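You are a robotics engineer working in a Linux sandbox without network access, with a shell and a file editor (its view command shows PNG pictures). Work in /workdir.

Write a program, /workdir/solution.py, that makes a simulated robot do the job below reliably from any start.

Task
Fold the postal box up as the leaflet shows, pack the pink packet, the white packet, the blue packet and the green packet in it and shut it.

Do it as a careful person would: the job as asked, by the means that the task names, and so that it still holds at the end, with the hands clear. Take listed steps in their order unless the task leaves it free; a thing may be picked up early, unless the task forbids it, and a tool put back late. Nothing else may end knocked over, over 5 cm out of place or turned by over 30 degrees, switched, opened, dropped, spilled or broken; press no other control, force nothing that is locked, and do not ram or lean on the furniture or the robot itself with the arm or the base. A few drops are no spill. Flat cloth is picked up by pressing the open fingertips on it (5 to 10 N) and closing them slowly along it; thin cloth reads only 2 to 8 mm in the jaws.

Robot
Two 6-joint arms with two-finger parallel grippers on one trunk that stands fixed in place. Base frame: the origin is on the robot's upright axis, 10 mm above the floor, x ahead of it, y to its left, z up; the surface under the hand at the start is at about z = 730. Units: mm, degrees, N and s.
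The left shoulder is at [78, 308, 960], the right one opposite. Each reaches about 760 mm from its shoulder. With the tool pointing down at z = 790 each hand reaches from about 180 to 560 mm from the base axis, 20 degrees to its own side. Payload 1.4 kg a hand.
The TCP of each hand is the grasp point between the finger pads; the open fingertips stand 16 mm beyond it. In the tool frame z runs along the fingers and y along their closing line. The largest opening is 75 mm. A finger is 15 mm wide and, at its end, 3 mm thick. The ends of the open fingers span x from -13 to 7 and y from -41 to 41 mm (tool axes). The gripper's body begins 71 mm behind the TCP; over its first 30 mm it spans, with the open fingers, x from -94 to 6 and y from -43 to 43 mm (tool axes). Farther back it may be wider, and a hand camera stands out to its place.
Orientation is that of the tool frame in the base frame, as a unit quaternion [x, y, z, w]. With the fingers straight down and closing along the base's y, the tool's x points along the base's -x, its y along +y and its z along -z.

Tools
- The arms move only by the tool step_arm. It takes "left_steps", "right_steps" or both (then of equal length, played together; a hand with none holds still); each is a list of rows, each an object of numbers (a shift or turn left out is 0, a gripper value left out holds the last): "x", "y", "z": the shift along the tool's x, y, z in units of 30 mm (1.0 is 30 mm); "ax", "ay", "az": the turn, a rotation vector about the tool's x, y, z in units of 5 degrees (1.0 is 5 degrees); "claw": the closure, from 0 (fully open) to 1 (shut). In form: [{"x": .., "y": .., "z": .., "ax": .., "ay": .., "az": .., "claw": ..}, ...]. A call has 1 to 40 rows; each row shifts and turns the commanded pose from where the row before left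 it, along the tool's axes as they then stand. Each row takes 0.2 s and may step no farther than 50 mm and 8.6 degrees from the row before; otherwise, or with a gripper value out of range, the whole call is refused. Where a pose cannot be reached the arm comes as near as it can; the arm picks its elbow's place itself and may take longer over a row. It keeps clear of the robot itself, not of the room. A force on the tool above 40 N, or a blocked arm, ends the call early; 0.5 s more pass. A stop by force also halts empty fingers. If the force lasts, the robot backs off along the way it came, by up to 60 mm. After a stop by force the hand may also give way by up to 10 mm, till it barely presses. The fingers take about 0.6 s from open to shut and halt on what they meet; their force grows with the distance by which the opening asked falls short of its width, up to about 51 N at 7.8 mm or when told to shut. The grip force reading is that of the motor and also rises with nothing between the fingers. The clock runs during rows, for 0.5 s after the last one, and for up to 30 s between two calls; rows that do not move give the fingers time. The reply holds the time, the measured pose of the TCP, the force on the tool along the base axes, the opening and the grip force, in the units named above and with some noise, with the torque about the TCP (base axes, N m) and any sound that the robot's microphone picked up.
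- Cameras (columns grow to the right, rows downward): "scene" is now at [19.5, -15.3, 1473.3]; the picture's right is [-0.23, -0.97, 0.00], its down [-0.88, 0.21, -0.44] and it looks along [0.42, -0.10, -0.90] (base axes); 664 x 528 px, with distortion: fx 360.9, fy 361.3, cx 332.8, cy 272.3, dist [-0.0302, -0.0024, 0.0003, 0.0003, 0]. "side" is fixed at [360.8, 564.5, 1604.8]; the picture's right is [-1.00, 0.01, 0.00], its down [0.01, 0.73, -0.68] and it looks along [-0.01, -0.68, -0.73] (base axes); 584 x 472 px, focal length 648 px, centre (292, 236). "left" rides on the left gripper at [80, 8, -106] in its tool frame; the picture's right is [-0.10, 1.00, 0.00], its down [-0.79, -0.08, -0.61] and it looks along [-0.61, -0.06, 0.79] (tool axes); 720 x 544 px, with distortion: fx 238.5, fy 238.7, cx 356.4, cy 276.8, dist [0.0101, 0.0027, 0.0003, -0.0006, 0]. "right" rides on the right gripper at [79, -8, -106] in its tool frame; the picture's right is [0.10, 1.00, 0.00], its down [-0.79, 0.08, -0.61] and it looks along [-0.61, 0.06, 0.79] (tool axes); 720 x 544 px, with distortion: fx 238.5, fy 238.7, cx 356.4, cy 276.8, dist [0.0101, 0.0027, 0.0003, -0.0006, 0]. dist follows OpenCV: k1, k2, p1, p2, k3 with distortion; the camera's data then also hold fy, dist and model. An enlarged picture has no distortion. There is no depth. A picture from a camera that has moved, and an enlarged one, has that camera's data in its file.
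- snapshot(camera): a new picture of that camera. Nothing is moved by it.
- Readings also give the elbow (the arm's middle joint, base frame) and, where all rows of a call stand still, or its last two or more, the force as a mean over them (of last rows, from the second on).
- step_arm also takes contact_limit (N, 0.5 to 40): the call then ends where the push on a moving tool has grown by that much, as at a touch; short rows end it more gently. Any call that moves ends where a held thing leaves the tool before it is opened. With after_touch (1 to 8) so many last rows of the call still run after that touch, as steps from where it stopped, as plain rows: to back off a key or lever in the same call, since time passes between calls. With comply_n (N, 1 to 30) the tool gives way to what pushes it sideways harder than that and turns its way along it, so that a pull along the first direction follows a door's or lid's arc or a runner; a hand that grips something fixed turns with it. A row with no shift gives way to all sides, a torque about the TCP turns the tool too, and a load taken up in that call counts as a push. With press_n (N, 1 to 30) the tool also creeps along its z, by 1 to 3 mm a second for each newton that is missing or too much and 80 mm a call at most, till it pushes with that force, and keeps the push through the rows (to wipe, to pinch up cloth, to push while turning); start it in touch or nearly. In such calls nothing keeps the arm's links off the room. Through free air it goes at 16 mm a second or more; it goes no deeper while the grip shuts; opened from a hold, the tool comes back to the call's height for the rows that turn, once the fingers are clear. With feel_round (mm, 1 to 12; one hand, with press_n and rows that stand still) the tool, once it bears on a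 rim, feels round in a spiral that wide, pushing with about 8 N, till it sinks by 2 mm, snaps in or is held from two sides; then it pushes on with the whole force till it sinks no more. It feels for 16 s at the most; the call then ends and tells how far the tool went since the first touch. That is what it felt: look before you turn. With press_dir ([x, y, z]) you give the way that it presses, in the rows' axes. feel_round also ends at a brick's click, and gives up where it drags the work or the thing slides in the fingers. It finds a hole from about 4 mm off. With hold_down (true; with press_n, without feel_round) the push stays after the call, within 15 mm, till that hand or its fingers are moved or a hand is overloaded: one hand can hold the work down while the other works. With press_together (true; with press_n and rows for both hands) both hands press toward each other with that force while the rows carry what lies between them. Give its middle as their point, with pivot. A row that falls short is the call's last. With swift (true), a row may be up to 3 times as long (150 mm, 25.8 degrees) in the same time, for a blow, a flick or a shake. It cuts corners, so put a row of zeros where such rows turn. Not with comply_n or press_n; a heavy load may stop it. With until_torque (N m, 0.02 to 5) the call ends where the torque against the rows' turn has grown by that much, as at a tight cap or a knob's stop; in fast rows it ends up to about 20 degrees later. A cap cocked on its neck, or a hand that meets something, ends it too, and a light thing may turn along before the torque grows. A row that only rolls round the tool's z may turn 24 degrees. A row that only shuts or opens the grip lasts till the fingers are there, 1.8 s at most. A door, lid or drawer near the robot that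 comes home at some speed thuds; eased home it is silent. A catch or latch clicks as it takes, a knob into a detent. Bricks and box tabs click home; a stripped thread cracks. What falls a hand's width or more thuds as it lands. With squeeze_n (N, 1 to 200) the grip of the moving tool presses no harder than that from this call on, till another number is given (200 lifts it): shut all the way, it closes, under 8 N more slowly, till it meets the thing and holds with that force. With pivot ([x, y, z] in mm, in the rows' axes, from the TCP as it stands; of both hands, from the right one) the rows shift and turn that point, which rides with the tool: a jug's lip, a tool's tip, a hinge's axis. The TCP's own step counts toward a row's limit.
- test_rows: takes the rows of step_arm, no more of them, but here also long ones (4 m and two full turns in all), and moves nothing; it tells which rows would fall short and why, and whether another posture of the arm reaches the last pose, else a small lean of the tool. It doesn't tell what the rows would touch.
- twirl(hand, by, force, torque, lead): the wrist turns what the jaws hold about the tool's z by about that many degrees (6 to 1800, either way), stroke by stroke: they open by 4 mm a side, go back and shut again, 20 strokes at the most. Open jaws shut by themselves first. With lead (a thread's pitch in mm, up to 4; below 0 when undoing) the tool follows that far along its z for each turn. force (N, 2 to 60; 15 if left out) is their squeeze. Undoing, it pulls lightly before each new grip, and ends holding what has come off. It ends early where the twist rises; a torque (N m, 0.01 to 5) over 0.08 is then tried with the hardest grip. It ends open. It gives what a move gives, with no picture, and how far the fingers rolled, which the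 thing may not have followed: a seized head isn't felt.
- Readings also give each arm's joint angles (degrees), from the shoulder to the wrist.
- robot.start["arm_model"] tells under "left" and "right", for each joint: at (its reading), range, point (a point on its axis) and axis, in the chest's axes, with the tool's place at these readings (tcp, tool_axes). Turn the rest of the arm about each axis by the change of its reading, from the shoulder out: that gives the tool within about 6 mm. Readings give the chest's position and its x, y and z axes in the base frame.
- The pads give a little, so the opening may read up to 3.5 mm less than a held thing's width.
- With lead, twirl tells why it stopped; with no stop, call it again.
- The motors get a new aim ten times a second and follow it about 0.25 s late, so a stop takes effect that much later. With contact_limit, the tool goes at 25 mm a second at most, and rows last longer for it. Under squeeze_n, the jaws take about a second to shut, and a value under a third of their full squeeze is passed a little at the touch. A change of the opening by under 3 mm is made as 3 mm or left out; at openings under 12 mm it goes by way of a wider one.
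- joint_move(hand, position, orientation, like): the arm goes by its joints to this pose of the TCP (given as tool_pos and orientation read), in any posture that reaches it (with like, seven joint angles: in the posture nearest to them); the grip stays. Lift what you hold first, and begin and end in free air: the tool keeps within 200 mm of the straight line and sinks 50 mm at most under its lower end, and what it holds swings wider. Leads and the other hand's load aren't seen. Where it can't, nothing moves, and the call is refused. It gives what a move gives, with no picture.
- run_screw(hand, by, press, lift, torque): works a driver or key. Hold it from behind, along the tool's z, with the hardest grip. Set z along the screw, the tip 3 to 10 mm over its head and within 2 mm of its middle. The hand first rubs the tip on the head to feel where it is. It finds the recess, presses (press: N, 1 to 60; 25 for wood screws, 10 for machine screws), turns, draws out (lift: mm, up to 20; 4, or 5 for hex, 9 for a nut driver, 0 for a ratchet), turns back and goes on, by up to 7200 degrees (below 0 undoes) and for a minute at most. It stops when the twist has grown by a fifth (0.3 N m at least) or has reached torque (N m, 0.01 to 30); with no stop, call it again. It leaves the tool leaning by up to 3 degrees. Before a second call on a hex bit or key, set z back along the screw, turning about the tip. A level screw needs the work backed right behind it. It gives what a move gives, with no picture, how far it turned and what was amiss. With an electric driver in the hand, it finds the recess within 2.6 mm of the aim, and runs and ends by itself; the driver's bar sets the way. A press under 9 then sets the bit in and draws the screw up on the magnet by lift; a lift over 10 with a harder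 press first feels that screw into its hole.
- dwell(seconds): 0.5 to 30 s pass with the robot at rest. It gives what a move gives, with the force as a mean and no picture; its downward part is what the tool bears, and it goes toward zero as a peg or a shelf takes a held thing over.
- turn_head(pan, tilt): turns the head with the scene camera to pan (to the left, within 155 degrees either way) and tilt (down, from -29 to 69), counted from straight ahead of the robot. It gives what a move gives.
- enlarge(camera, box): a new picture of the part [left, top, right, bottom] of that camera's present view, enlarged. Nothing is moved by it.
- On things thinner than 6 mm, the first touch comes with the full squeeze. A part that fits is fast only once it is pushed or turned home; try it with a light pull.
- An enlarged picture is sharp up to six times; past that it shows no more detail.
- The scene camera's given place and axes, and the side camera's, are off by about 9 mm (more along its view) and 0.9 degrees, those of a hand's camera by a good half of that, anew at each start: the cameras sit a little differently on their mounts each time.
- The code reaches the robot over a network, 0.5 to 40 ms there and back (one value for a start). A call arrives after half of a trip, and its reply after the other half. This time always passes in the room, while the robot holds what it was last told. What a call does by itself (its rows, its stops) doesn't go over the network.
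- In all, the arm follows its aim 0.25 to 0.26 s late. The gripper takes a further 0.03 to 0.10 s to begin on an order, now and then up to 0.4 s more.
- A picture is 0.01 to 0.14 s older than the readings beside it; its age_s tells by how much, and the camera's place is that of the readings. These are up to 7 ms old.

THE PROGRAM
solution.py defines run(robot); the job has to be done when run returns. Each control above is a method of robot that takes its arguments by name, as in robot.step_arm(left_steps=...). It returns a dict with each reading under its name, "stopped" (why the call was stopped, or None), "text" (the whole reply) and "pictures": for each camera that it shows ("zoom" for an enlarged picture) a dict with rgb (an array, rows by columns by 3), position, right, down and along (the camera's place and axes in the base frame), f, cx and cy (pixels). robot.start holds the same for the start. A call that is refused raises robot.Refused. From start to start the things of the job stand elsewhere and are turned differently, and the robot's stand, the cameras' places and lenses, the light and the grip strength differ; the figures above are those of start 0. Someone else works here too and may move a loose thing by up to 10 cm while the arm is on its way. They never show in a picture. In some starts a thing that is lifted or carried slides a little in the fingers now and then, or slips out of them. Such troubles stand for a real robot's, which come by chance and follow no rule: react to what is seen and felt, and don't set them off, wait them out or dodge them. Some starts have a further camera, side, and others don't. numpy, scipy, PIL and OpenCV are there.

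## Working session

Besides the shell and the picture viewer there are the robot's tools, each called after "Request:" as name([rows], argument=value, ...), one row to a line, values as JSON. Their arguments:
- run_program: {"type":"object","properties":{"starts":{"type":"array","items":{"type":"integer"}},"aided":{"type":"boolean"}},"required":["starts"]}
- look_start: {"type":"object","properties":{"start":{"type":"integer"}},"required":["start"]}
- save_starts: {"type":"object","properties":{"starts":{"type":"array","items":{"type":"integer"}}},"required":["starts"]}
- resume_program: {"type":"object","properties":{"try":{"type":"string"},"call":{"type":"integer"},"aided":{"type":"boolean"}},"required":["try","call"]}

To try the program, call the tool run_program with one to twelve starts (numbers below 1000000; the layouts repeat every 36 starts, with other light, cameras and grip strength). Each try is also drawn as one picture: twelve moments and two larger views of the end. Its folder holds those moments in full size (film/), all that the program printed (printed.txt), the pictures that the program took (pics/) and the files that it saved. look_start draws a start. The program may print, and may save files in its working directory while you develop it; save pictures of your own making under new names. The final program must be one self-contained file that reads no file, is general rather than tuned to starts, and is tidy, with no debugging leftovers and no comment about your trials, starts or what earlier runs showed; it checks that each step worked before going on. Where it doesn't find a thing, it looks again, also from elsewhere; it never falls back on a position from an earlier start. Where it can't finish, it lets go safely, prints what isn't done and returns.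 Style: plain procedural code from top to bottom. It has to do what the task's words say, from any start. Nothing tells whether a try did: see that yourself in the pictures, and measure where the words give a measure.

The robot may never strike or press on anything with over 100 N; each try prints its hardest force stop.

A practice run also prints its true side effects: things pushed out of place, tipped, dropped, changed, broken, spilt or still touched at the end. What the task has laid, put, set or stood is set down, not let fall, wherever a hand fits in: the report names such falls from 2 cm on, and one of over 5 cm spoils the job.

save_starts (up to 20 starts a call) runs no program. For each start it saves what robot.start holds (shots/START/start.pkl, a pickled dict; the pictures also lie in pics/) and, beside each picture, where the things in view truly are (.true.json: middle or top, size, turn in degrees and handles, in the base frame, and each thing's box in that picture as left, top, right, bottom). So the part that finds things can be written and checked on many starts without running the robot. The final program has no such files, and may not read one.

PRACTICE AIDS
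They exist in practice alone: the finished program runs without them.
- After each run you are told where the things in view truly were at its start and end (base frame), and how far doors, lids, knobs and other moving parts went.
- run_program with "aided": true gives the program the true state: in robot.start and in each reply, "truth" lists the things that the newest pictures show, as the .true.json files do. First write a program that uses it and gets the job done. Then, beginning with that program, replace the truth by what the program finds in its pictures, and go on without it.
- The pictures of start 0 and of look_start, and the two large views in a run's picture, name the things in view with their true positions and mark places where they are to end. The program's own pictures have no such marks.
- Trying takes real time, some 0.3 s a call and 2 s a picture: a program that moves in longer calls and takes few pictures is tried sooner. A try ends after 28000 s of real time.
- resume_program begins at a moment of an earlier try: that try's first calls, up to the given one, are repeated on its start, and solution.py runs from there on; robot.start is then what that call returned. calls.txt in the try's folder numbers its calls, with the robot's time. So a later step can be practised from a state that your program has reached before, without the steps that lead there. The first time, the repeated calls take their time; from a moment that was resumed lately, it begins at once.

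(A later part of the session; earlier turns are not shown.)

```bash
cd /workdir && cat src/f_start.py src/k_job.py
```

```text
# ---------------------------------------------------------------- getting to know the place

def wake(robot):
    """Take the first readings and swing both arms up and out of the scene camera's view."""
    start = robot.start
    S.clear()
    S.update(robot=robot, pictures=start["pictures"], q={}, width={}, unsure=set(), shunned=[], doubts=0, seen={}, packets={}, obstacles=[], folds=dict.fromkeys(CREASES, 0.0),
             table_z=735.0, cal=dict.fromkeys(SIDE, CAL_MEAN), aim={hand: read_tcp(start, hand) for hand in SIDE})
    S["mount"] = {hand: inv(S["aim"][hand]) @ stated_pose(start["pictures"][hand]) for hand in SIDE}
    take_readings(start)
    S["want"] = dict(S["q"])
    for hand in SIDE:
        raised = np.r_[S["q"][hand][0], PARKED[1:]]
        follow(hand, np.vstack([joint_line(S["q"][hand], raised, 4)[1:], joint_line(raised, PARKED, 4)[1:]]))
    robot.turn_head(pan=0, tilt=62)


# The robot's shoulder plate hides the table from the scene camera up to about this x.
HIDDEN_UP_TO = 200


def scene_picture():
    return S["robot"].snapshot(camera="scene")["pictures"]["scene"]


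def camera_pose(camera):
    return S["scene"] if camera == "scene" else hand_camera(camera, S["q"][camera])


def box_picture():
    """An enlarged picture of the part of the scene camera's view that holds the box."""
    whole = S["pictures"]["scene"]
    height, width = whole["rgb"].shape[:2]
    points = np.maximum(outline_at(S["box"])[0], (HIDDEN_UP_TO, -np.inf, 0))
    pixels = np.clip(to_pixels(whole, carry(inv(S["scene"]), points)), 0, (width, height))
    half = np.array([width, height]) / 2 * np.clip(((np.ptp(pixels, axis=0) + 44) / (width, height)).max(), 0.2, 0.95)
    middle = np.clip((pixels.min(0) + pixels.max(0)) / 2, half + 1, (width - 2, height - 2) - half)
    return S["robot"].enlarge(camera="scene", box=np.r_[middle - half, middle + half].astype(int).tolist())["pictures"]["zoom"]


def find_blank():
    """Find the flat blank. It also tells how high over the table the scene camera is, and how it is tilted."""
    for pan in (0, -20, 20):
        S["robot"].turn_head(pan=pan, tilt=62)
        picture = scene_picture()
        stated = stated_pose(picture)
        S["scene"], S["box"] = shift(0, 0, -S["table_z"]) @ stated, EYE
        S["box"], agreement = search_box(picture, colour_maps(picture),
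                                         grid(np.arange(200, 700, 40), np.arange(-480, 481, 40), np.arange(0, 360, 15)))
        log("blank", agreement * 100)
        if agreement > 0.35:
            view, _ = fit_view(box_picture(), inv(S["scene"]) @ S["box"], (24, 16, 10, 6, 4, 3))
            scene = turn(2, flat_numbers(stated @ view)[2]) @ inv(view)
            S["table_z"] = stated[2, 3] - scene[2, 3]
            scene[:2, 3] = stated[:2, 3]
            S["scene"], S["box"] = scene, scene @ view
            return
    raise GiveUp("the flat box is not in sight")


def find_leaflet():
    """Where a parked arm may hide the leaflet, the arms swing aside for another look."""
    finds = []
    for swing in (PARKED[0], -100, 10):
        for hand in SIDE:
            follow(hand, joint_line(S["want"][hand], np.r_[swing, PARKED[1:]], 4)[1:])
        picture = scene_picture()
        finds.append(search_leaflet(picture, colour_maps(picture)))
        log("leaflet", flat_numbers(finds[-1][0]), finds[-1][1] * 100)
        if finds[-1][1] > 1.1:
            break
    park(*SIDE)
    leaflet = max(finds, key=lambda find: find[1])[0]
    S["obstacles"] = [(leaflet @ turn(0, 60) @ shift(0, 152, -60), (210, 152, 60))]
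    return leaflet


def map_table(leaflet, picture):
    """Find the table's edge, and whatever else is in the way on the table."""
    maps = colour_maps(picture)
    cells, view = MAP.reshape(-1, 3), inv(S["scene"])
    thin = cv2.dilate(cv2.morphologyEx(maps["light"], cv2.MORPH_BLACKHAT, np.ones((7, 7))), np.ones((3, 3))) > 0.2
    green = ndimage.binary_opening(sample(maps["table"] * ~thin, to_pixels(picture, carry(view, MAP))) > 0.5)
    # The line of sight to each cell, as a string of balls.
    sights = np.insert(cells + (S["scene"][:3, 3] - cells) * np.r_[0, 0.02, 0.1:0.8:0.05][:, None, None], 3, 18, -1)
    work = np.any([block_gaps(sights[:2], *block).min(0) < 0 for block in work_blocks().values()], 0).reshape(green.shape)
    hidden = np.any([ball_gaps(sights[2:], robot_balls(hand, S["q"][hand], 75)[:BODY + 8]).min(0) < 15 for hand in SIDE]
                    + [block_gaps(sights, *trunk_blocks()[0]).min(0) < 0], 0).reshape(green.shape)
    parts, _ = ndimage.label(green | work)
    free = (parts == np.bincount(parts[work]).argmax()) & green | (block_gaps(np.insert(MAP, 3, 40, -1), *work_blocks()["floor"]) < 0)
    table = cv2.fillConvexPoly(np.zeros(free.shape, np.uint8), cv2.convexHull(cv2.findNonZero(np.uint8(free))), 1) > 0
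    S["table"] = 10 * (ndimage.distance_transform_edt(table) - ndimage.distance_transform_edt(~table))
    things = (S["table"] > 25) & ~(green | work | hidden)
    things |= (block_gaps(sights[0], leaflet @ shift(0, 97, 0), (192, 79, 1)) < 0).reshape(free.shape)
    S["clear"] = 10 * ndimage.distance_transform_edt(~things)


def view_poses(hand):
    """Joint angles from which a hand's camera sees the blank: as unlike each other as can be."""
    rng = np.random.default_rng(0)
    middle = S["box"][:3, 3]
    toward = np.degrees(np.arctan2(*(middle - foot(hand)[:3, 3])[1::-1]))
    lean, roll, spin, x, y, far = rng.uniform((-45, -40, -100, -130, -150, 180), (25, 40, 100, 130, 150, 290), (1200, 6)).T
    lies = turn(2, toward) @ turn(1, lean) @ turn(0, roll) @ turn(2, spin) @ turn(1, 180)
    tips = shift(middle + np.c_[x, y, 0 * x]) @ lies @ shift(np.outer(far, (0.3, 0, -0.95)) - (80, 0, -122))
    qs = tip_joints(hand, tips[(lies[:, 2] @ (0.3, 0, -0.95, 0) > 0.6) & (tips[:, 2, 3] > 55)])
    qs = qs[(joint_room(qs) > 5) & (qs[:, 2] > 40)]
    qs = qs[spare_room(robot_balls(hand, qs, 0), work_blocks()) > 40]
    chosen = [PARKED]
    for _ in range(min(11, len(qs))):
        chosen.append(qs[cdist(qs, chosen, "seuclidean", V=qs.var(0) + 1).min(1).argmax()])
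    return sorted(chosen[1:], key=lambda q: q[5])


def calibrate(hand):
    """Learn where an arm's fingertips truly are from how its camera sees the blank's rim."""
    sights = []
    set_jaws(hand, 0)
    for q in view_poses(hand):
        if find_way(hand, q) is None:
            continue
        travel(hand, q)
        take_readings(S["robot"].dwell(seconds=0.5))
        picture = S["robot"].snapshot(camera=hand)["pictures"][hand]
        view, traced = fit_view(picture, inv(hand_camera(hand, S["q"][hand])) @ S["box"])
        before = S["cal"][hand]
        sights.append((S["q"][hand], picture, traced, pose_stack(S["box"], S["folds"])))
        if len(traced[0]) < 70 or (rms := fit_arm(hand, sights)) > 0.6:
            S["cal"][hand] = before
            sights.pop()
    park(hand)
    log("cal", hand, len(sights), locals().get("rms", 0) * 100)
    return len(sights) >= 6


# ---------------------------------------------------------------- keeping track of the work

def plausible(folds):
    """What hardly shows follows from the rest: the strip on top of the front wall takes its usual share of its
    two creases' sum, and the front wall only stands upright when it is locked over the ears."""
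    if folds["front"] > 78:
        return {**folds, **LOCKED, "front": folds["front"]}
    both = np.clip(folds["top"] + folds["inner"], 0, 125)
    top = np.interp(both, (0, 22, 62, 85, 180), (0, 2, 45, 52, 78))
    return {**folds, "top": top, "inner": both - top}


def fit_box(picture, maps, moved):
    """Seek the moved creases' angles over their whole range, and refine the other folds and the box's place.
    Gives the likeness reached, the box's pose and the folds."""
    box = search_box(picture, maps, flat_numbers(S["box"]) + grid((-20, 0, 20), (-20, 0, 20), (-6, 0, 6)))[0]
    card, edges = maps["card"] - maps["table"] - maps["white"], edge_map(picture, maps)
    view, expected = inv(S["scene"]) @ box, S["folds"]
    best = {"x": 0.0, "y": 0.0, "yaw": 0.0, **expected}

    def misfit(values, names):
        state = plausible({**best, **dict(zip(names, values))})
        surprise = np.log1p(np.square([state[name] - angle for name, angle in expected.items()]) / 25).sum()
        return 3 * surprise - likeness(picture, card, edges, pose_stack(view @ flat_pose(state["x"], state["y"], state["yaw"]), state))

    def seek(bounds, crowd, rounds):
        start = [np.clip(best[name], low + 0.01, high - 0.01) for name, (low, high) in bounds.items()]
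        found = differential_evolution(misfit, list(bounds.values()), (list(bounds),), "randtobest1bin", rounds, crowd, tol=0,
                                       mutation=(0.4, 0.9), recombination=0.9, seed=0, polish=False, x0=start)
        best.update(zip(bounds, found.x))
        return found.x - start

    def near(**spreads):
        return {name: (best[name] - spread, best[name] + spread) for name, spread in spreads.items()}

    for far in (20, 8, 5):
        seek(near(x=far, y=far / 2, yaw=far / 6), 5, 13)
        for name, angle in expected.items():
            if angle > 3 and name not in (*moved, "top"):
                best[name] = min(angle + np.arange(-15, 16, 1.5), key=lambda value: misfit([value], [name]))
        if moved:
            seek({name: np.subtract((0, 115), best["top"]) if name == "inner" else (0, 96 if "ear" in name else 112) for name in moved}, 30, 2 + 3 * min(len(moved), 2) ** 2)
        if norm(seek(near(x=6, y=3, yaw=1, **dict.fromkeys(moved, 12)), 4, 10 + 8 * len(moved))[:2]) < 1.5:
            break
    return -misfit((), ()), box @ flat_pose(best["x"], best["y"], best["yaw"]), plausible({name: max(best[name], 0) for name in expected})


def look(*moved, others=()):
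    """Park the arms, and measure where the box stands and how far the named creases are folded, starting from the
    folds expected, those last seen and any others given. A box that is not where it was left is sought in the whole view."""
    park(*SIDE)
    guesses = [S["folds"]]
    for folds in ({**S["folds"], **some} for some in (*others, S["seen"])):
        if all(max(abs(folds[name] - guess[name]) for name in folds) > 15 for guess in guesses):
            guesses.append(folds)
    for far in (60, 120, 200):
        picture = box_picture()
        true_look(picture, moved, [])
        maps, fits = colour_maps(picture), []
        for S["folds"] in guesses:
            fits.append(fit_box(picture, maps, moved))
        _, box, S["folds"] = max(fits, key=lambda fit: fit[0])
        S["seen"] = dict(S["folds"])
        shift_box(box)
        in_sight = np.mean(outline_at(S["box"])[0, :, 0] > HIDDEN_UP_TO)
        agreement = search_box(picture, maps, flat_numbers(S["box"])[None])[1] / max(in_sight, 0.45)
        after_look(agreement, 1)
        if agreement > 0.7:
            return
        picture = scene_picture()
        around = grid(np.arange(-far, far + 1, 20), np.arange(-far, far + 1, 20), np.arange(-40, 41, 10))
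        shift_box(search_box(picture, colour_maps(picture), flat_numbers(S["box"]) + around)[0])
    if agreement < 0.35:
        raise GiveUp("the box is not to be made out")


def spot_packets(camera, names, least=0.5):
    """Note where a camera sees the named packets. Gives those that it misses. Of two that are seen in one place, the likelier counts."""
    picture = S["robot"].snapshot(camera=camera)["pictures"][camera]
    maps, missed = colour_maps(picture), list(names)
    finds = {name: search_packet(picture, camera_pose(camera), maps, name) for name in names}
    for name, (pose, agreement) in sorted(finds.items(), key=lambda find: -find[1][1]):
        if agreement > least and all(norm((pose - other)[:3, 3]) > 30 for key, other in S["packets"].items() if key not in missed):
            S["packets"][name] = pose
            missed.remove(name)
    if any(a < 0.6 for _, a in finds.values()): log("faint", camera, *[f"{n} {100 * a:.0f}" for n, (_, a) in finds.items() if a < 0.6])
    return missed


def look_at_packets():
    """A packet that is hidden from the scene camera, and was not laid in the box, is sought with the hands' cameras."""
    park(*SIDE)
    missed = [name for name in spot_packets("scene", PACKETS) if name not in S["packets"] or not is_packed(name)]
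    for hand in SIDE:
        for q in view_poses(hand)[::2] if missed else ():
            if missed and find_way(hand, q):
                travel(hand, q)
                missed = spot_packets("scene", spot_packets(hand, missed))
        park(hand)
    if lost := set(missed) - set(S["packets"]):
        raise GiveUp(f"the {min(lost)} packet is not in sight")
# ---------------------------------------------------------------- the job, step by step

def springs_back_to(bent):
    """About where a crease comes to rest after it was bent that far."""
    return max(0.6 * (bent - 13), 0)


def survey(robot):
    """The arms are measured against the blank, so all is done again if that was moved meanwhile."""
    wake(robot)
    for _ in range(3):
        S["cal"] = dict.fromkeys(SIDE, CAL_MEAN)
        find_blank()
        if robot.start.get("truth") is not None: S.pop("T", 0); S["T"] = S["box"] @ inv(gather([])[1])
        leaflet = find_leaflet()
        spot_packets("scene", PACKETS)
        map_table(leaflet, scene_picture())
        measured = all(calibrate(hand) for hand in SIDE)
        view, _ = fit_view(box_picture(), inv(S["scene"]) @ S["box"], (24, 16, 10, 6, 4, 3))
        moved = flat_numbers(inv(S["box"]) @ S["scene"] @ view)
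        log("moved", moved * 10)
        if measured and norm(moved * (1, 1, 3)) < 3:
            look_at_packets()
            spots = MAP[(S["table"] > 50) & (S["clear"] > 49) & (MAP[..., 0] > 230)]
            S["spots"] = spots[sight_gaps(S["scene"], spots, BODY) > 12]
            return
    raise GiveUp("the hands' cameras cannot be matched with the flat box")


def with_less_roll(make, roll):
    """As long as the box cannot be towed, moves in which the hand rolls less have to do where the full ones are out of reach."""
    return [{**move, "cost": move["cost"] + 2 * less} for less in ((0,) if standing_walls() else (0, 9, 17)) for move in make(roll - less)]


def fold_up(name, least, wanted):
    """Lift a panel off the table and over-bend it until it stays at about the wanted angle."""
    misses = 0
    while (now := S["folds"][name]) < least:
        if now < 29 + 5 * (misses % 3):
            moves = with_less_roll(partial(lift_moves, name, (-1.6, -1.2, -2.6)[misses % 3]), 44)
            lift(move := {**arrange(lambda: choose(moves)), "seat": misses % 2 and now < 10})
            S["folds"][name] = 0.75 * now + 18
        else:
            moves = with_less_roll(partial(nip_moves, name, min(wanted / 0.6 + 18 + 6 * misses, 150 if "side" in name else 175)), 36)
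            nip(move := {**arrange(lambda: choose(moves)), "linger": 6 * ("side" in name and now > 45)})
            S["folds"][name] = max(springs_back_to(move["folds"][name].max() - 9), now)
        look(name)
        misses = 0 if S["folds"][name] > now + 8 else misses + 1
        least -= 1.5 * (now > 45 and misses > 0)
        if misses > 1:
            S["shunned"].append((move["hand"], move["path"][2]))
        if misses > 10:
            raise GiveUp(f"the {name} does not stay up")


def fold_ear(name, more=0):
    """Push or twist an ear in, whichever suits the arms better. A back ear has to go farther, or its corner wedges the rising wall."""
    least, end = (82 + more, 157) if "back" in name else (71 + more, 147)
    holds = floor_holds(grid((-170, -50, 50, 120), (-40, 40)), 10)
    for tries in range(8):
        if (now := S["folds"][name]) > least - 1.5 * tries:
            return
        end = min(end + 4 * (now > 64), 163)
        pushes = ear_moves(name, end)
        twists = [{**move, "cost": move["cost"] + less / 3} for less in (0, 30, 60) if not less or springs_back_to(end - less) > now + 30
                  for move in twist_moves(name, end - less)]
        move = arrange(lambda: best_found(choose(moves, holds) for moves in (pushes, twists)), 20)
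        if lead_panel(move) if "squeeze" in move else push(move):
            S["folds"][name] = springs_back_to(move["folds"][name].max())
        look(name)
        if S["folds"][name] < min(now + 10, 64):
            S["shunned"].append((move["hand"], move["path"][3]))
    raise GiveUp(f"the {name} does not stay in")


def square_sides():
    """A side that leans out holds its ears too high. A grip from above stands it up again."""
    for name in ("left side", "right side"):
        if S["folds"][name] < 76:
            tow(arrange(lambda: choose(tow_moves([name], [EYE])), 10))
            look(name)


def fold_sides():
    """The side that is easier to reach comes first; the box can then be towed by it."""
    ratings = {name: (choose(with_less_roll(partial(lift_moves, name, -1.6), 44)) or {"score": -99})["score"] for name in ("right side", "left side")}
    for name in sorted(ratings, key=ratings.get, reverse=True):
        fold_up(name, 81, 85)


def fold_front():
    """Each round does what the three creases call for next, until both tabs were heard to click and the wall stands."""
    holds = floor_holds(grid((-55, -25), (-40, 0, 40)), 18)
    depths = cycle((0.5, 3, -1.5))
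    for _ in range(S.get("tries", 10)):
        front, top, inner = (S["folds"][name] for name in ("front", "top", "inner"))
        if front < 60:
            square_sides()
            for name in ("left front ear", "right front ear"):
                fold_ear(name, -9)
        if front < 30 and top + inner < 55:
            fold_up("inner", 12 - 2 * front - top, 18)
            moves = raise_moves()
            push(arrange(lambda: choose(moves, holds), 10))
            S["folds"].update(front=56, top=max(top, 4), inner=max(inner, 24))
        elif top + inner < 55:
            moves = crease_moves(next(depths))
            if lead_panel(arrange(lambda: choose(moves, holds), 12)):
                S["folds"].update(CREASED)
        else:
            moves = roll_moves() if front < 78 else front_moves([(68, z, 0, 40, 0, 0, 90, 90, 90) for z in (85, 14)])
            roll_front(arrange(lambda: choose(moves, holds), 15))
            S["folds"].update(SPRUNG)
        look("front", "inner", others=[LOCKED if top + inner >= 55 else CREASED])
        if S["folds"]["front"] > 82 and S["clicks"] < 2:
            take_hold(hold := choose(rail_holds()))
            log("rail", hold and here(hold["hand"]), S["robot"].folds.get("top"))
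            leave_hold(hold)
            look("front", "inner", others=[SPRUNG])
        if S["folds"]["front"] > 82 and S["clicks"] >= 2:
            return
    if S["folds"]["front"] < 82:
        raise GiveUp("the front wall's tabs do not lock")


def fold_lid_parts():
    """The wings and the flap are creased while the lid still lies flat, where it can be pressed on."""
    fold_up("flap", 50, 58)
    for name in ("right wing", "left wing"):
        fold_up(name, 86, 95)


def fold_back():
    """The lid is hoisted until a fingertip has room under it, and then pushed up."""
    holds = floor_holds(grid((0, 20, 45), (-30, 0, 30)), 14, {"back": 90, "lid": 18})
    for tries in range(7):
        back, lid = S["folds"]["back"], S["folds"]["lid"]
        for name in ("left back ear", "right back ear"):
            fold_ear(name, -12 if back > 14 else 3 if lid > back + 15 else -5)
        if back > 20 - tries:
            return
        if carry(crease_frame("lid"), (0, 155, 0))[2] < 38 - 2 * tries:
            moves = hoist_moves(42)
            lead_panel(arrange(lambda: choose(moves, holds), 15))
            S["folds"].update(back=9, lid=7)
        else:
            moves = back_moves()
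            push(arrange(lambda: choose(moves, holds), 0))
            S["folds"]["back"] = 27
        look("back", "lid", others=[{"back": 5, "lid": 30}])
    raise GiveUp("the back wall does not come up")


def pack(name):
    """A packet that no hand can take where it lies is drawn nearer first."""
    for _ in range(10):
        look_at_packets()
        if is_packed(name):
            return
        try:
            carry_packet(arrange(lambda: choose(carry_moves(name, free_slots(name))), 5, name))
        except GiveUp:
            draw_packet(arrange(lambda: choose(draw_moves(name)), 5, name))
    raise GiveUp(f"the {name} packet is not in the box")


def shut_lid():
    for _ in range(S.get("tries", 4)):
        swings = swing_moves(), stop_holds(1, {"back": 90, "lid": 62})
        tucks = tuck_moves(), stop_holds(-1, {"back": 90, "lid": 70})
        shut(arrange(lambda: plan_shutting(swings, tucks), 5))
        look("back", "lid", "flap", others=[{"back": 50, "lid": 40, "flap": 58}])
        if S["folds"]["back"] + S["folds"]["lid"] > 174:
            return
    raise GiveUp("the lid does not stay shut")


def let_go():
    """Open the hands, and take them up and away."""
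    for hand in SIDE:
        try:
            set_jaws(hand, min(S["width"][hand] + 20, 75))
            if tip_pose(hand)[2, 3] < 120:
                slide(hand, shift(0, 0, 60) @ tip_pose(hand), 8)
            park(hand)
        except (GiveUp, S["robot"].Refused) as trouble:
            print(f"The {hand} arm stays where it is: {trouble}")


def list_steps():
    return [("fold the sides up", fold_sides),
            *[(f"fold the {name} in", partial(fold_ear, name)) for name in ("left front ear", "right front ear", "left back ear", "right back ear")],
            ("roll the front wall over the ears", fold_front),
            ("fold the lid's flap and wings", fold_lid_parts),
            ("fold the back wall up", fold_back),
            *[(f"pack the {name} packet", partial(pack, name)) for name in PACKETS],
            ("shut the lid", shut_lid)]


def run(robot):
    steps = list_steps()
    try:
        survey(robot)
        while steps:
            S["shunned"] = []
            steps[0][1]()
            del steps[0]
        print("The box is folded, packed and shut.")
    except (GiveUp, robot.Refused) as trouble:
        let_go()
        print(f"Stopped because {trouble}. Not done: " + ", ".join(words for words, _ in steps) + ".")
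```

```bash
cd /workdir && sed -n 1,290p src/h_fold.py
```

```text
# ---------------------------------------------------------------- folding

def pointing(heading, lean=0.0):
    """Fingers down, camera toward heading, leaning by lean within the fingers' own plane (positive:
    the camera rises). The lower corner of the fingertips lies at the origin."""
    return turn(2, heading) @ turn(1, -lean) @ turn(0, 180) @ shift(np.interp(lean, (-4, 4), (-6, 4)), 0, 0)


def floor_holds(places, press=16.0, folds=None):
    """Ways to hold the box down with the shut fingertips on flat card. The push itself closes the last gap, so as not to drag it."""
    holds = []
    for hand, (x, y), heading, lean, roll in product(SIDE, places, range(0, 360, 30), (-40, -20, 0, 20), (-35, -18, 0, 18, 35)):
        tip = shift(x, y, CARD + 6) @ turn(2, heading) @ turn(0, roll) @ pointing(0, lean)
        holds.append(make_move(hand, [shift(0, 0, 59) @ tip, shift(0, 0, 8) @ tip, tip, tip], 0,
                               ("table", "floor", "back", "lid"), np.hypot(lean + 10, roll) * press / 60,
                               [(0, 0, 0)] * 3 + [(0, 0, -press - 2)], folds=folds))
    return holds


def stop_holds(end, folds):
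    """Ways to set the shut fingertips against the front (end = 1) or back (-1) wall, from outside."""
    holds = []
    for hand, y, lie in product(SIDE, (0, -25, 25), LIES):
        if end * lie[0, 2] < -0.4:
            edges = carry(lie, FINGER_EDGES)
            off = -(end * edges[edges[:, 2] < 14, 0]).min()
            tip = shift(end * (93.1 + off), y, 36) @ lie
            holds.append(make_move(hand, [shift(45 * end, 0, 45) @ tip, shift(12 * end, 0, 0) @ tip, tip, tip], 0, LID,
                                   off + abs(y) / 4, [(0, 0, 0)] * 3 + [(-0.4 * end, 0, 0)], folds=folds, lead=0.0))
    return holds


def take_hold(hold):
    if hold:
        begin_move(hold)
        for i, step in ((1, 12), (2, 2.5), (3, 4)):
            if not go_through(hold, i, i, step):
                break


def leave_hold(hold):
    if hold:
        slide(hold["hand"], tip_pose(hold["hand"]))
        slide(hold["hand"], S["box"] @ hold["tips"][0], 10)


def wall_grips(name, angle, places=(0, -45, 45), leans=(-35, -20, -5, 10), out=22):
    """Fingertip pose and cost of each way to hold a panel from above at that angle."""
    return [(crease_frame(name, {name: angle}) @ shift(along, out, 3.4 * (name == "front")) @ turn(0, -90)
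             @ pointing(heading, lean), abs(lean + 5) / 4 + abs(along) / 15)
            for along, heading, lean in product(places, (0, 180), leans)]


def tow_moves(names, way):
    """Take a standing wall, which brings it upright, and lead the box through the poses of way (counted from where it is)."""
    boxes = np.array([EYE, EYE, *way, way[-1]])
    lifts = shift(np.outer([55, *[0] * (len(boxes) - 2), 55], (0, 0, 1)))
    return [make_move(hand, lifts @ boxes @ grip, np.interp(S["folds"][name], (58, 85), (75, 36)), FRONT + tuple(names), cost,
                      boxes=boxes, name=name)
            for hand in SIDE for name in names for grip, cost in wall_grips(name, 91)]


def tow(move):
    hand, last = move["hand"], len(move["tips"]) - 1
    park(OTHER[hand])
    begin_move(move)
    if go_through(move, 1, 1, 8):
        set_jaws(hand, 0, squeeze_n=25)
        go_through(move, 2, last - 1, 5, jaws=0)
    set_jaws(hand, 36, squeeze_n=200)
    slide(hand, shift(0, 0, 55) @ tip_pose(hand))
    shift_box(S["box"] @ move["boxes"][-1])
    S["folds"][move["name"]] = min(S["folds"][move["name"]] + 12, max(S["folds"][move["name"]], 80))


def panel_length(name):
    """How far a panel stands out from its crease, without tabs."""
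    return carry(inv(CREASES[name]), np.insert(PANELS[name][3], 2, 0, 1))[:, 1].max() - 2.9 * (name == "inner")


def span_moves(name, inside, rows, press):
    """Moves in which one fingertip bears on the flat card, inside mm from a crease, and the other finger works
    the panel from outside. A row: roll of the hand about that fingertip, opening, and the panel's angle."""
    rolls, widths, angles = np.array([rows[0]] * 3 + rows + [rows[-1]], float).T
    crease = crease_frame(name, {name: 0})
    aside = max(inside + panel_length(name) * np.cos(np.radians(angles[0])) - 63, 0)
    lifts = shift([(0, aside, 60), (0, aside, 10), *[(0, 0, 0)] * len(rows), (0, aside, 5), (0, aside, 55)])
    spans = lifts @ turn(0, rolls) @ shift(np.outer(widths / 2, (0, 1, 0)))
    forces = [(0, 0, 0)] * 3 + [(0, 0, -press)] * (len(rows) - 1) + [(0, 0, 0)] * 2
    moves = []
    for hand, along, heading, lean in product(SIDE, (0, -25, 25), (0, 180), (-30, -18, -8, -1, 16, 30)):
        bearing, lie = crease @ shift(along, -inside, CARD / 2), pointing(heading, lean)
        moves.append(make_move(hand, bearing @ spans @ lie, widths, ("table", PANELS[name][0], name, "front"),
                               abs(lean) / 4 + abs(along) / 15, forces, finger=0.8 * np.cos(np.radians(heading)),
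                               folds={name: angles}, bearing=bearing, lie=lie, rolls=rolls))
    return moves


def lift_moves(name, dip=-2.0, roll=44):
    """Close the jaws on the edge of a panel that lies low, the outer finger dipping to it, and roll the hand inward."""
    start, length = S["folds"][name], panel_length(name)
    across = length * np.cos(np.radians(start))
    inside = 61 - across if start > 10 else 4 if name == "inner" else 12
    span = inside + across
    rows = [(dip, 75, start), (dip, span, start), (roll / 2, span - 5, start + 0.8 * roll), (roll, across, start + 12 + roll),
            (0, span + 8, start + 20)]
    return span_moves(name, inside, rows, 26 if start < 12 else 20)


def nip_moves(name, end, most_roll=36):
    """Nip a standing panel down toward the card that it hangs on."""
    start, length = S["folds"][name], panel_length(name)
    inside, out = min(length + 9, 72 - length * np.cos(np.radians(start))), 0.62 * length
    angles = np.linspace(start, min(end, np.interp(inside - length, (-12, 0, 6), (120, 150, 180))), 10)
    edge, tip = ((r - 1.5j) * np.exp(1j * np.radians(angles)) + inside - 1.5j for r in (length, out))
    rolls = np.radians(np.clip(np.degrees(np.angle(tip)), -2, np.clip(0.8 * (angles - 55), -2, most_roll)))
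    widths = np.maximum((tip * np.exp(-1j * rolls)).real, (edge * np.exp(-1j * rolls)).real)
    rows = list(zip(np.degrees(rolls), widths, angles))
    rest = max(start, 0.6 * (angles[-1] - 13))
    return span_moves(name, inside, [(rows[0][0], 75, start)] + rows + [(0.7 * most_roll, 40, rest + 30), (15, 72, rest)], 17)


def land(move):
    """Set the fingertips down on their place and press. Where they come down amiss, do it again."""
    hand, goal = move["hand"], S["box"] @ move["tips"][2]
    begin_move(move)
    move.update(offset=np.zeros(3), stage=(move["rolls"][0], 75, 0, 0.8))
    for _ in range(4):
        slide(hand, shift(move["offset"]) @ S["box"] @ move["tips"][1], 12)
        slide(hand, shift(move["offset"] + [(0, 0, 7), (0, 0, -4)]) @ goal, 2.5)
        miss = (tip_pose(hand) - goal)[:3, 3] * (1, 1, 0)
        log("land", S["box"][:3, :3].T @ (tip_pose(hand) - goal)[:3, 3])
        if norm(miss) < 4:
            break
        move["offset"] -= 0.7 * miss
    forces = np.outer((0.1, 0.25, 0.45, 0.7, 1), S["box"][:3, :3] @ move["forces"][3])
    return follow(hand, [tip_joints(hand, shift(move["offset"]) @ goal)] * 5, forces,
                  (0, move.get("finger", 0) * move["widths"][3] / 2, 0))


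def span_to(move, stages, rows=3, **options):
    """Roll the hand about its bearing fingertip, and shift it to suit the opening.
    A stage: roll, opening, inward push, and how far the load lies toward that fingertip (1) or the other (-1)."""
    hand, bearing = move["hand"], shift(move["offset"]) @ S["box"] @ move["bearing"]
    stages = np.vstack([move["stage"], stages])
    move["stage"] = stages[-1]
    roll, width, inward, share = np.vstack([np.linspace(a, b, rows + 1)[1:] for a, b in zip(stages, stages[1:])]).T
    halves = np.outer(width, (0, 0.5, 0))
    path = tip_joints(hand, bearing @ turn(0, roll) @ shift(halves) @ move["lie"])
    press = np.minimum(-move["forces"][3][2], np.interp(roll, (10, 35), (26, 20)))
    forces = -np.outer(press, (0, 0, 1)) - np.outer(inward, bearing[:3, 1])
    ok = np.isfinite(path).all() and follow(hand, path, forces, halves * np.c_[share] * np.sign(move["finger"]), **options)
    spantrace(move, roll[-1], width[-1])
    return ok


def leave_span(move):
    """Let the panel spring back while the fingertip still bears on the card, then rise."""
    hand = move["hand"]
    span_to(move, (move["rolls"][-1], move["widths"][-1], 0, 1), 8, jaws=(S["width"][hand], move["widths"][-1]), squeeze_n=200)
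    follow(hand, np.linspace(aimed_joints(hand), S["q"][hand], 4)[1:])
    slide(hand, S["box"] @ move["tips"][-2:], 8)


def lift(move):
    """Only a light grip keeps the edge on the fingertip. The jaws are not told to shut,
    or the inner finger would slide on across the crease."""
    hand, dip, span, across = move["hand"], move["rolls"][0], move["widths"][4], move["widths"][6]
    log("lift", hand, move["score"])
    park(*SIDE)
    if land(move):
        span_to(move, (dip, span, 1, 0.75), 5, jaws=(75, span - 5), squeeze_n=6 if move["seat"] else 14)
        if move["seat"]:
            span_to(move, (-3, S["width"][hand], 1, -0.8), jaws=across)
        span_to(move, (dip, S["width"][hand], 2.5, 0.7), jaws=across, squeeze_n=14)
        for roll in (1, 6, *np.linspace(15, move["rolls"].max(), 4)):
            stage = roll, S["width"][hand], 2.5, min(1 + roll / 60, 1.2)
            if S["width"][hand] < across - 7 or not span_to(move, stage, 4, jaws=across - min(roll / 2.5, 9)):
                break
    leave_span(move)


def nip(move):
    hand = move["hand"]
    log("nip", hand, move["score"])
    park(*SIDE)
    if land(move):
        for roll, width in zip(move["rolls"][4:-3], move["widths"][4:-3]):
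            if not span_to(move, (roll, width, 3, np.interp(width, (25, 40), (0, 0.8))), jaws=(S["width"][hand], width - 1), squeeze_n=20):
                break
        if move["linger"]:
            take_readings(S["robot"].dwell(seconds=move["linger"]))
    leave_span(move)


def list_finger_edges():
    """Points along the four long edges of the shut fingers."""
    depth = np.r_[0:30:1.5, 30:71:4]
    half = np.interp(depth, (0, 28, 70), (2, 6, 24))
    back = np.interp(depth, (0, 48, 60, 68), (-5, -48, -65, -92))
    return np.vstack([np.c_[x + 0 * depth, y, -depth] for x in (7, back) for y in (half, -half)])


FINGER_EDGES = list_finger_edges()
LIES = np.array([turn(2, toward) @ turn(1, tilt) @ turn(2, spin - toward) @ turn(0, 180)
                 for tilt, every in ((0, 360), (18, 60), (35, 30), (50, 30), (65, 30))
                 for toward in range(0, 360, every) for spin in range(0, 360, 30)])


def crease_moment(name, degrees):
    """Rough moment (N mm) with which a crease resists being bent on to that angle."""
    length = np.ptp(carry(inv(CREASES[name]), np.c_[PANELS[name][3], np.zeros(len(PANELS[name][3]))])[:, 0])
    rest = S["folds"][name]
    return 1.14 * length * np.clip((degrees - rest) / (19 + 0.52 * rest), 0, 1)


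def push_moves(name, folds, pushes, spots, shares=(0,), touch=(), strict=0.0):
    """Push on a panel's outer face with the shut fingertips while the folds go through the given angles.
    A spot is counted along and out from the crease; the hand turns by a share of what the panel turns.
    Strict is the cost of each mm along the crease by which the fingers meet the panel off the first spot."""
    frames = crease_frame(name, folds)
    count = len(frames)
    corners = carry(inv(CREASES[name]), np.c_[PANELS[name][3], np.zeros(len(PANELS[name][3]))])
    low, high = corners.min(0), corners.max(0)
    forces = np.vstack([np.zeros((2, 3)), np.reshape(pushes, (-1, 1)) * frames[:, :3, 2], np.zeros((2, 3))])
    padded = {key: np.r_[angles[0], angles[0], angles, angles[-1], angles[-1]] for key, angles in folds.items()}
    moves = []
    for share, spot in product(shares, spots):
        spins = [motion(np.r_[0, 0, 0, share * unmotion(frame @ inv(frames[count // 2]))[3:]]) for frame in frames]
        lies = np.array(spins) @ LIES[:, None]
        lies = lies[lies[:, :, 2, 2].max(1) < 0]
        x, y, z = np.moveaxis(np.swapaxes(frames[:, :3, :3], 1, 2) @ lies[..., :3, :3] @ FINGER_EDGES.T, -2, 0)
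        along, out = (np.reshape(value, (-1, 1)) for value in spot)
        z *= (x + along > low[0]) & (x + along < high[0]) & (y + out > low[1]) & (y + out < high[1])
        off = np.maximum(z.max(-1), 0)
        astray = np.where(z > off[..., None] - 1, np.abs(x + along - np.reshape(spots[0][0], (-1, 1))), 99).min(-1)
        tips = shift((frames @ shift(0, 0, -CARD / 2))[:, :3, 3] + along * frames[:, :3, 0] + out * frames[:, :3, 1] - off[..., None] * frames[:, :3, 2]) @ lies
        backward = unit(-frames[0, :3, 2] * (1, 1, frames[0, 2, 2] < 0) - 0.5 * tips[:, 0, :3, 2] * (1, 1, 0))
        before = shift((12 + 14 * max(frames[0, 2, 2], 0)) * backward) @ tips[:, 0]
        after = shift(-15 * frames[-1, :3, 2]) @ tips[:, -1] @ shift(0, 0, -10)
        tips = np.concatenate([np.stack([shift(0, 0, 25) @ before @ shift(0, 0, -25), before], 1), tips,
                               np.stack([after, shift(0, 0, 30) @ after @ shift(0, 0, -25)], 1)], 1)
        sunk = np.maximum(1.5 - (tips[..., 2, :3] @ FINGER_EDGES.T).min(-1) - tips[..., 2, 3], 0)
        tips[..., 2, 3] += sunk
        across = norm(np.cross(tips[..., :3, 2], forces), axis=-1).max(1)
        costs = 1.5 * off.max(1) + 2 * across + 3 * sunk.max(1) + np.abs(spot[0] - spots[0][0]).max() / 15 + (strict * astray).max(1)
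        moves += [make_move(hand, tip, 0, ("table", name, *touch), cost, forces, folds=padded)
                  for tip, cost, worst in zip(tips, costs, off.max(1)) if worst < 18 for hand in SIDE]
    return moves


def ear_moves(name, end):
    """The ear's side gives way to the push, inward at first and a little outward later. The push had better
    begin low down, or the leaning side may wedge the ear's corner on the card beneath."""
    side, angles = PANELS[name][0], np.linspace(S["folds"][name], end, 10)
    leans = np.interp(angles, (45, 100, 150), (10, 0, -3)) * np.clip((angles - angles[0]) / 20, 0, 1)
    outs, up = np.interp(angles, (45, 130), (45, 37)), np.sign(crease_frame(name)[2, 0])
    spots = [(up * np.interp(angles, (45, 100), heights), outs) for heights in ((-10, -2), (-2, -2), (6, 6))]
    return push_moves(name, {name: angles, side: S["folds"][side] + leans}, crease_moment(name, angles) / outs, spots, (0, 0.5),
                      strict=0.6 * (np.abs(angles - 23) < 15))


def bear_through(move, first, last, jaws=None, sinking=None):
    """Play poses one at a time, adding to the aims what the joints were held back by.
    With sinking, the hand keeps whatever height its push has brought it to, and stops once it is that low.
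    It is then not aimed far below the table, which it would strike when the card gives way."""
    hand, hold = move["hand"], move.get("hold")
    braced, misses = np.zeros(3), [0]
    jaws = np.broadcast_to(move["widths"] if jaws is None else jaws, len(move["tips"]))
    aims = None if S["unsure"] else S["aim"]
    for i in list(range(first, last + 1)) + [last]:
        brace = -0.6 * move["forces"][i] * (1, 1, 0)
        if hold:
            place = S["want"][hold["hand"]]
            yielded = "lead" in hold and norm((tip_pose(hold["hand"]) - tip_pose(hold["hand"], place))[:3, 3]) > 2.5
            if yielded:
                hold["lead"] = np.clip(hold["lead"] + 0.8 * (place - S["q"][hold["hand"]]), -MOST_LEAD, MOST_LEAD)
            if yielded or aims is not S["aim"] or norm(brace - braced) > 0.6 + 0.05 * norm(hold["forces"][-1]):
                braced, aims = brace, S["aim"]
                follow(hold["hand"], [place], S["box"][:3, :3] @ (hold["forces"][-1] + brace), lead=hold.get("lead", 0.0))
        goal = S["box"] @ move["tips"][i]
        if sinking:
            goal[2, 3] = tip_pose(hand)[2, 3]
            if goal[2, 3] < sinking:
                return True
        if not follow(hand, [tip_joints(hand, goal)], S["box"][:3, :3] @ move["forces"][i], lead=move.get("lead", 0.0),
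                      lowest=-3 if sinking else -np.inf, jaws=jaws[i]):
            return bool(sinking and tip_pose(hand)[2, 3] < sinking)
        if sinking:
            goal[2, 3] = tip_pose(hand)[2, 3]
```

```bash
cd /workdir && sed -n 291,540p src/h_fold.py
```

```text
        move["lead"] = np.clip(move.get("lead", 0.0) + 0.8 * (tip_joints(hand, goal) - S["q"][hand]), -MOST_LEAD, MOST_LEAD)
        trace(move, i)
        misses.append(norm((tip_pose(hand) - goal)[:3, 3]))
        if min(misses[-2:]) > move.get("slack", 13) and not sinking:
            return False
    return not sinking


def push(move):
    log("push", move["hand"], move["score"])
    take_hold(move["hold"])
    begin_move(move)
    last = len(move["tips"]) - 3
    done = go_through(move, 1, 1, 10) and bear_through(move, 2, last)
    go_through(move, last + 1, last + 2, 6)
    leave_hold(move["hold"])
    return done


FRONT = ("table", "front", "top", "inner", "left front ear", "right front ear")


def on_inner_wall(front, top, inner, out):
    return carry(crease_frame("inner", {"front": front, "top": top, "inner": inner}), (0, out, -CARD / 2))[[0, 2]]


def raise_moves():
    """Get under the inner wall's edge and push until the front wall stands against the ears."""
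    front, top, inner = (S["folds"][name] for name in ("front", "top", "inner"))
    folds = {"front": np.r_[front, np.linspace(front + 7, 95, 9)], "top": top + np.r_[0, 5, [10] * 8], "inner": inner + np.r_[0, 8, [16] * 8]}
    outs = np.interp(sum(folds.values()), (15, 45, 90), (44, 36, 28))
    return push_moves("inner", folds, np.r_[0, 2, [3.2] * 8], [(0, outs), (-20, outs), (20, outs)], (0, 0.2), FRONT)


def crease_moves(depth):
    """Grip the inner wall and the strip on top as one, and bend the front wall away under them.
    The crease between strip and front wall would otherwise stay straight, and the tabs hang too high."""
    front, slant = S["folds"]["front"], sum(S["folds"][name] for name in ("front", "top", "inner"))
    fronts, slants = np.r_[front, np.linspace(front, 5, 6), 62, 62], np.r_[slant, np.linspace(slant, 128, 6), 124, 124]
    folds = {"front": fronts, "top": slants - fronts, "inner": 0 * fronts}
    carried = crease_frame("top", folds) @ inv(crease_frame("top", {"top": slant - front}))
    forces = ((0, 0, -4) - 6 * crease_frame("front", folds)[:, :3, 2]) * np.c_[[0, 0, 0.8, 1, 0.8, 0.6, 0.6, 0, 0]]
    backs = shift(np.outer([-65, *[0] * 7, -65], (0, 0, 1)))
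    return [make_move(hand, carried @ grip @ backs, 44, FRONT, cost, forces, folds=folds, squeeze=34, slack=35)
            for hand, (grip, cost) in product(SIDE, wall_grips("top", slant - front, (0, -20, 20), (-25, -12, 0, 12), depth))]


def front_moves(rows):
    """Moves with a finger on either side of the front wall, which end in the poses for seating its tabs and leaving.
    A row: x and z of the inner fingertip, outward tilt of the hand, opening, push along x and z, and the three folds."""
    ending = [(*place, 0, 0, 90, 90, 90) for place in ((80, 8, 0, 15), (86, 13.5, -17, 15), (51, 20, 0, 75), (51, 115, 0, 75))]
    x, z, tilt, width, fx, fz, front, top, inner = np.array(rows + ending, float).T
    spans = shift(np.c_[x, 0 * x, z]) @ turn(1, tilt) @ shift(np.outer(width, (0.5, 0, 0)))
    return [make_move(hand, shift(0, along, 0) @ spans @ pointing(heading, lean), width, FRONT + ("floor",), abs(lean) / 3 + abs(along) / 8,
                      np.c_[fx, 0 * x, fz], folds={"front": front, "top": top, "inner": inner})
            for hand, along, heading, lean in product(SIDE, (0, -22, 22, -45, 45), (90, -90), (-25, -12, 0, 12))]


def roll_moves():
    """The outer finger stands the front wall up, and the inner one rolls the inner wall over the ears and down behind them.
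    Ears that were dragged into the box hold it up; then it is drawn outward to free them, and pressed again.
    The hardest pushes come with narrower jaws, so that the wall's edge cannot wedge on a finger that has dropped past it."""
    now = np.array([S["folds"][name] for name in ("front", "top", "inner")])
    over = [(80, 47, 20, 45, 3, 0), (82, 50, 21, 38, 2, 0), (83, 56, 25, 26, 0, 3)]
    pressed = [(84, 62, 34, 15, -2, 8), (86, 62, 42, 12, -2, 11), (88, 60, 48, 11, 1, 12), (90, 58, 52, 10, 4, 14), (91, 58, 54, 9, 7, 14)]
    rocked = [(80, 78, 33, 9, -8, 12), (74, 82, 30, 9, -8, 11), (72, 82, 30, 10, -5, 9), (72, 80, 28, 12, 0, 4), (78, 80, 32, 13, 2, 7),
              (84, 80, 36, 12, 3, 9), (88, 80, 42, 11, 4, 12), (91, 75, 46, 10, 6, 14), (91, 70, 52, 9, 10, 14)]
    closed = [(90, 86, 66, 0, 1, 3), (90, 86, 78, 0, 1, 1), (90, 86, 86, 0, 1, 0)]
    rows = []
    for front, top, inner, tilt, inward, down in over + pressed + rocked + closed:
        x, z = on_inner_wall(front, top, inner, 37 if down < 12 else 31)
        tip = (x - 91.6 + 1j * (z - 1.5)) * np.exp(-1j * np.radians(front)) + 1.5j
        slope = np.radians(front + tilt)
        width = tip.imag / np.sin(slope) if front + tilt > 90 else ((48 - tip) * np.exp(1j * slope)).real
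        rows.append((x, z, tilt, width, -inward, -down, front, top, inner))
    start, end = on_inner_wall(*now, 36) + (12, 0), np.array(rows[0][:2])
    before = [(*start + (end - start) * (share, np.sin(share * np.pi / 2)) + (up / 2, up), *rows[0][2:4], -3 * share, 0,
               now[0] + share * (80 - now[0]), *now[1:]) for share, up in ((0, 40), (0, 0), (0.35, 0), (0.7, 0))]
    return front_moves(before + rows)


def rail_holds():
    """Ways to press on the doubled wall's top, with the shut fingertips across it."""
    tips = [(shift(88.5, y, 51) @ turn(0, roll) @ pointing(heading), abs(y) / 4 + abs(roll) / 2)
            for y, heading, roll in product((0, -30, 30), (0, 180, 35, 145, -35, -145), (0, -15, 15))]
    return [make_move(hand, shift(np.outer((50, 8, 0, 0), (0, 0, 1))) @ tip, 0, FRONT, cost, [(0, 0, 0)] * 3 + [(0, 0, -21)])
            for hand, (tip, cost) in product(SIDE, tips)]


def seat_tabs(move):
    """With the jaws round the doubled wall, an inward tilt of the hand levers the tabs over their slots.
    The hand then bears down and eases the tilt off, until it slides and takes the inner wall along."""
    hand, (upright, tilted) = move["hand"], S["box"] @ move["tips"][-4:-2]
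    go_through(move["hold"], 3, 3)
    set_jaws(hand, 20)
    slide(hand, upright, 4, jaws=15)
    rep("start",hand)
    slide(hand, tilted, 3)
    rep("tilted",hand)
    follow(hand, [S["want"][hand]] * 8, np.outer(np.linspace(0.12, 1, 8), (0, 0, -20)))
    rep("pressed",hand)
    slide(hand, between(tilted, upright, 99, 1)[11], 1, (0, 0, -20))
    log("seat", S["width"][hand], here(hand)[2], S["robot"].folds.get("top"))
    slide(hand, tip_pose(hand))


def roll_front(move):
    """The hand leaves wide open, or the inner wall could wedge on its finger."""
    hand, hold, last = move["hand"], move["hold"], len(move["tips"]) - 5
    log("roll", hand, move["score"])
    take_hold(hold)
    begin_move(move)
    down = go_through(move, 1, 1, 10)
    if down and last > 1:
        S["clicks"] = 0
        if down := bear_through(move, 2, 6) and bear_through(move, 7, last - 3, sinking=31):
            bear_through({**move, "lead": 0.0}, last - 2, last)
    for _ in range(4):
        if down and S["clicks"] < 2:
            seat_tabs(move)
    slide(hand, tip_pose(hand))
    go_through(hold, 3, 3)
    set_jaws(hand, 75)
    slide(hand, S["box"] @ move["tips"][-1 - down:], 8)
    leave_hold(hold)


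def hoist_moves(end):
    """Grip the standing flap and swing the lid with the back wall off the table, keeping both taut."""
    back, lid, flap = (S["folds"][name] for name in ("back", "lid", "flap"))
    backs = np.r_[back, np.linspace(back, end, 6), [0.35 * end] * 2]
    lids = np.maximum(lid, (0, 0, 5, 8, 10, 10, 10, 0, 0))
    moves = []
    for share in (0.6, 0.4, 0.25):
        flaps = np.r_[(flap - (1 - share) * (backs - back + lids - lid))[:-2], [flap + 4] * 2]
        folds = {"back": backs, "lid": lids, "flap": flaps}
        carried = crease_frame("flap", folds) @ inv(crease_frame("flap"))
        pulls = turn(1, backs + lids)[:, :3, :3] @ (-3.5, 0, 1.8) * np.c_[[0, 0, 0.6, 1, 1, 1, 1, 0, 0]]
        for hand, (grip, cost) in product(SIDE, wall_grips("flap", flap, (0, -30, 30), (-20, -5, 10, 25), 20)):
            tips = carried @ grip
            tips[[0, -1]] = tips[[0, -1]] @ shift(0, 0, -45)
            moves.append(make_move(hand, tips, 36, ("flap",), cost + 40 * (0.6 - share), pulls, folds=folds, squeeze=20))
    return moves


def twist_moves(name, end):
    """Grip an ear from above and turn it in about its crease."""
    side, start = PANELS[name][0], S["folds"][name]
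    folds = {name: np.r_[start, np.linspace(start, end, 6), [max(start, springs_back_to(end))] * 2],
             side: np.maximum(S["folds"][side], (0, 0, 83, 85, 85, 85, 85, 85, 85))}
    up = np.sign(crease_frame(name)[2, 0])
    frames = crease_frame(name, folds) @ turn(1, 90 * up) @ turn(2, 90)
    backs = shift(np.outer([-45, *[0] * 7, -45], (0, 0, 1)))
    return [make_move(hand, frames @ shift(out, 0, 3) @ pointing(heading, lean) @ backs, 30, (name, side), abs(lean) / 4 + 3 * (heading == 0),
                      folds=folds, squeeze=25)
            for hand, (heading, lean, out) in product(SIDE, ((180, 0, 42), (180, -15, 37), (180, -30, 40), (180, 15, 46),
                                                             (0, 0, 45), (0, -15, 49), (0, -30, 47)))]


def lead_panel(move):
    """Grip a panel, lead it through the move's poses, and ease it back before letting go."""
    hand = move["hand"]
    log("lead", hand, move["score"])
    park(*SIDE)
    take_hold(move["hold"])
    begin_move(move)
    if led := go_through(move, 1, 1, 6) and bear_through(move, 1, 1):
        set_jaws(hand, 0, squeeze_n=move["squeeze"])
        led = bear_through(move, 2, 6, jaws=0) and norm((tip_pose(hand) - S["box"] @ move["tips"][6])[:3, 3]) < 22
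        go_through(move, 7, 7, 8, jaws=0)
    set_jaws(hand, move["widths"][-1])
    go_through(move, 8, 8, 8)
    leave_hold(move["hold"])
    return led


LID = ("table", "lid", "flap", "back", "front", "top", "inner")


def back_moves():
    """Push the lid from behind until the back wall stands upright."""
    back, lid = S["folds"]["back"], S["folds"]["lid"]
    folds = {"back": np.r_[np.linspace(back, 90, 8), 90], "lid": np.r_[lid, [8] * 7, 15]}
    return push_moves("lid", folds, np.r_[0, [1.5] * 8], [(0, 155), (-40, 155), (40, 155)], (0, 0.3), ("flap",))


def swing_moves():
    """Push the lid up from behind and on until it hangs over the box."""
    back, lid = S["folds"]["back"], S["folds"]["lid"]
    folds = {"back": np.r_[np.linspace(back, 90, 7), [90] * 7], "lid": np.maximum(lid, np.r_[0, [12] * 6, np.linspace(20, 62, 7)])}
    outs = np.interp(folds["back"] + folds["lid"], (75, 125), (155, 90))
    return push_moves("lid", folds, np.r_[0, 240 / outs[1:]], [(0, outs), (-25, outs), (25, outs)], (0, 0.2), ("flap",))


def tuck_moves():
    """One fingertip of the open hand holds the lid down while the other bends the flap in behind the front wall.
    A step: the lid's angle, that other fingertip's place along and under the lid, and the push on the lid."""
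    steps = [(50, 205, 24, 0), (61, 205, 24, 0), (68, 205, 24, 1.6), (68, 188, 24, 1.6), (68, 180, 24, 1.6), (68, 173, 24, 1.6),
             (69, 167, 24, 1.6), (73, 167, 24, 2), (77, 167, 23, 2), (80.5, 168, 21, 2), (82, 178, 17, 3), (84, 190, 6, 4),
             (86, 200, -3, 4), (88.5, 210, -6, 4), (89, 210, -6, 4), (89, 210, -6, 0), (60, 210, -6, 0)]
    lid, along, under, down = np.array(steps).T
    flap = np.maximum(np.degrees(np.arctan2(under, along - 174.4)), S["folds"]["flap"])
    frames = crease_frame("lid", {"back": 90, "lid": lid})
    slope = np.arcsin((under + CARD / 2) / 74)
    middles = (frames @ np.c_[0 * lid, along - 37 * np.cos(slope), under - 37 * np.sin(slope), 1 + 0 * lid][..., None])[:, :3, 0]
    spans = shift(middles) @ turn(1, np.degrees(slope) - 90 + np.r_[68, 68, lid[2:-1], 90])
    forces = frames[:, :3, 2] * down[:, None] - frames[:, :3, 1] * (crease_moment("flap", flap) / 27 * (lid < 81))[:, None]
    return [make_move(hand, shift(0, side, 0) @ spans @ pointing(heading, lean), 75, LID, abs(lean) / 3 + abs(side) / 5, forces,
                      folds={"back": 90 + 0 * lid, "lid": np.r_[62, 62, lid[2:-1], 90], "flap": flap})
            for hand, side, heading, lean in product(SIDE, (0, -25, 25), (90, -90), (-25, -12, 0, 12, 25))]


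def of_hand(hand, moves):
    return [move for move in moves if move["hand"] == hand]


def plan_shutting(swings, tucks):
    """The swing for one hand, and with it the tuck for the other, each with the spare hand as a backstop."""
    folds, plans = dict(S["folds"]), []
    for hand in SIDE:
        S["folds"].update(back=90, lid=62)
        tuck = choose(of_hand(OTHER[hand], tucks[0]), tucks[1])
        S["folds"].update(folds)
        swing = tuck and choose(of_hand(hand, swings[0]), swings[1], tuck["balls"][:3])
        if swing:
            plans.append({**swing, "tuck": tuck, "score": min(swing["score"], tuck["score"])})
    return best_found(plans)


def shut(swing):
    tuck, stop = swing["tuck"], swing["tuck"]["hold"]
    log("shut", swing["hand"], swing["score"])
    take_hold(swing["hold"])
    begin_move(swing)
    swung = go_through(swing, 1, 1, 10) and bear_through(swing, 2, 15)
    leave_hold(swing["hold"])
    if swung:
        S["folds"].update(back=90, lid=62)
        begin_move(tuck)
        bear_through({**tuck, "hold": None}, 1, 2)
    go_through(swing, 16, 17, 8)
    if swung:
        take_hold(stop)
        if bear_through(tuck, 3, 9):
            slide(stop["hand"], tip_pose(stop["hand"]))
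            bear_through({**tuck, "hold": None}, 10, 14)
        go_through(tuck, 15, 16, 5)
        S["folds"].update(lid=90, flap=88)
        leave_hold(stop)
```

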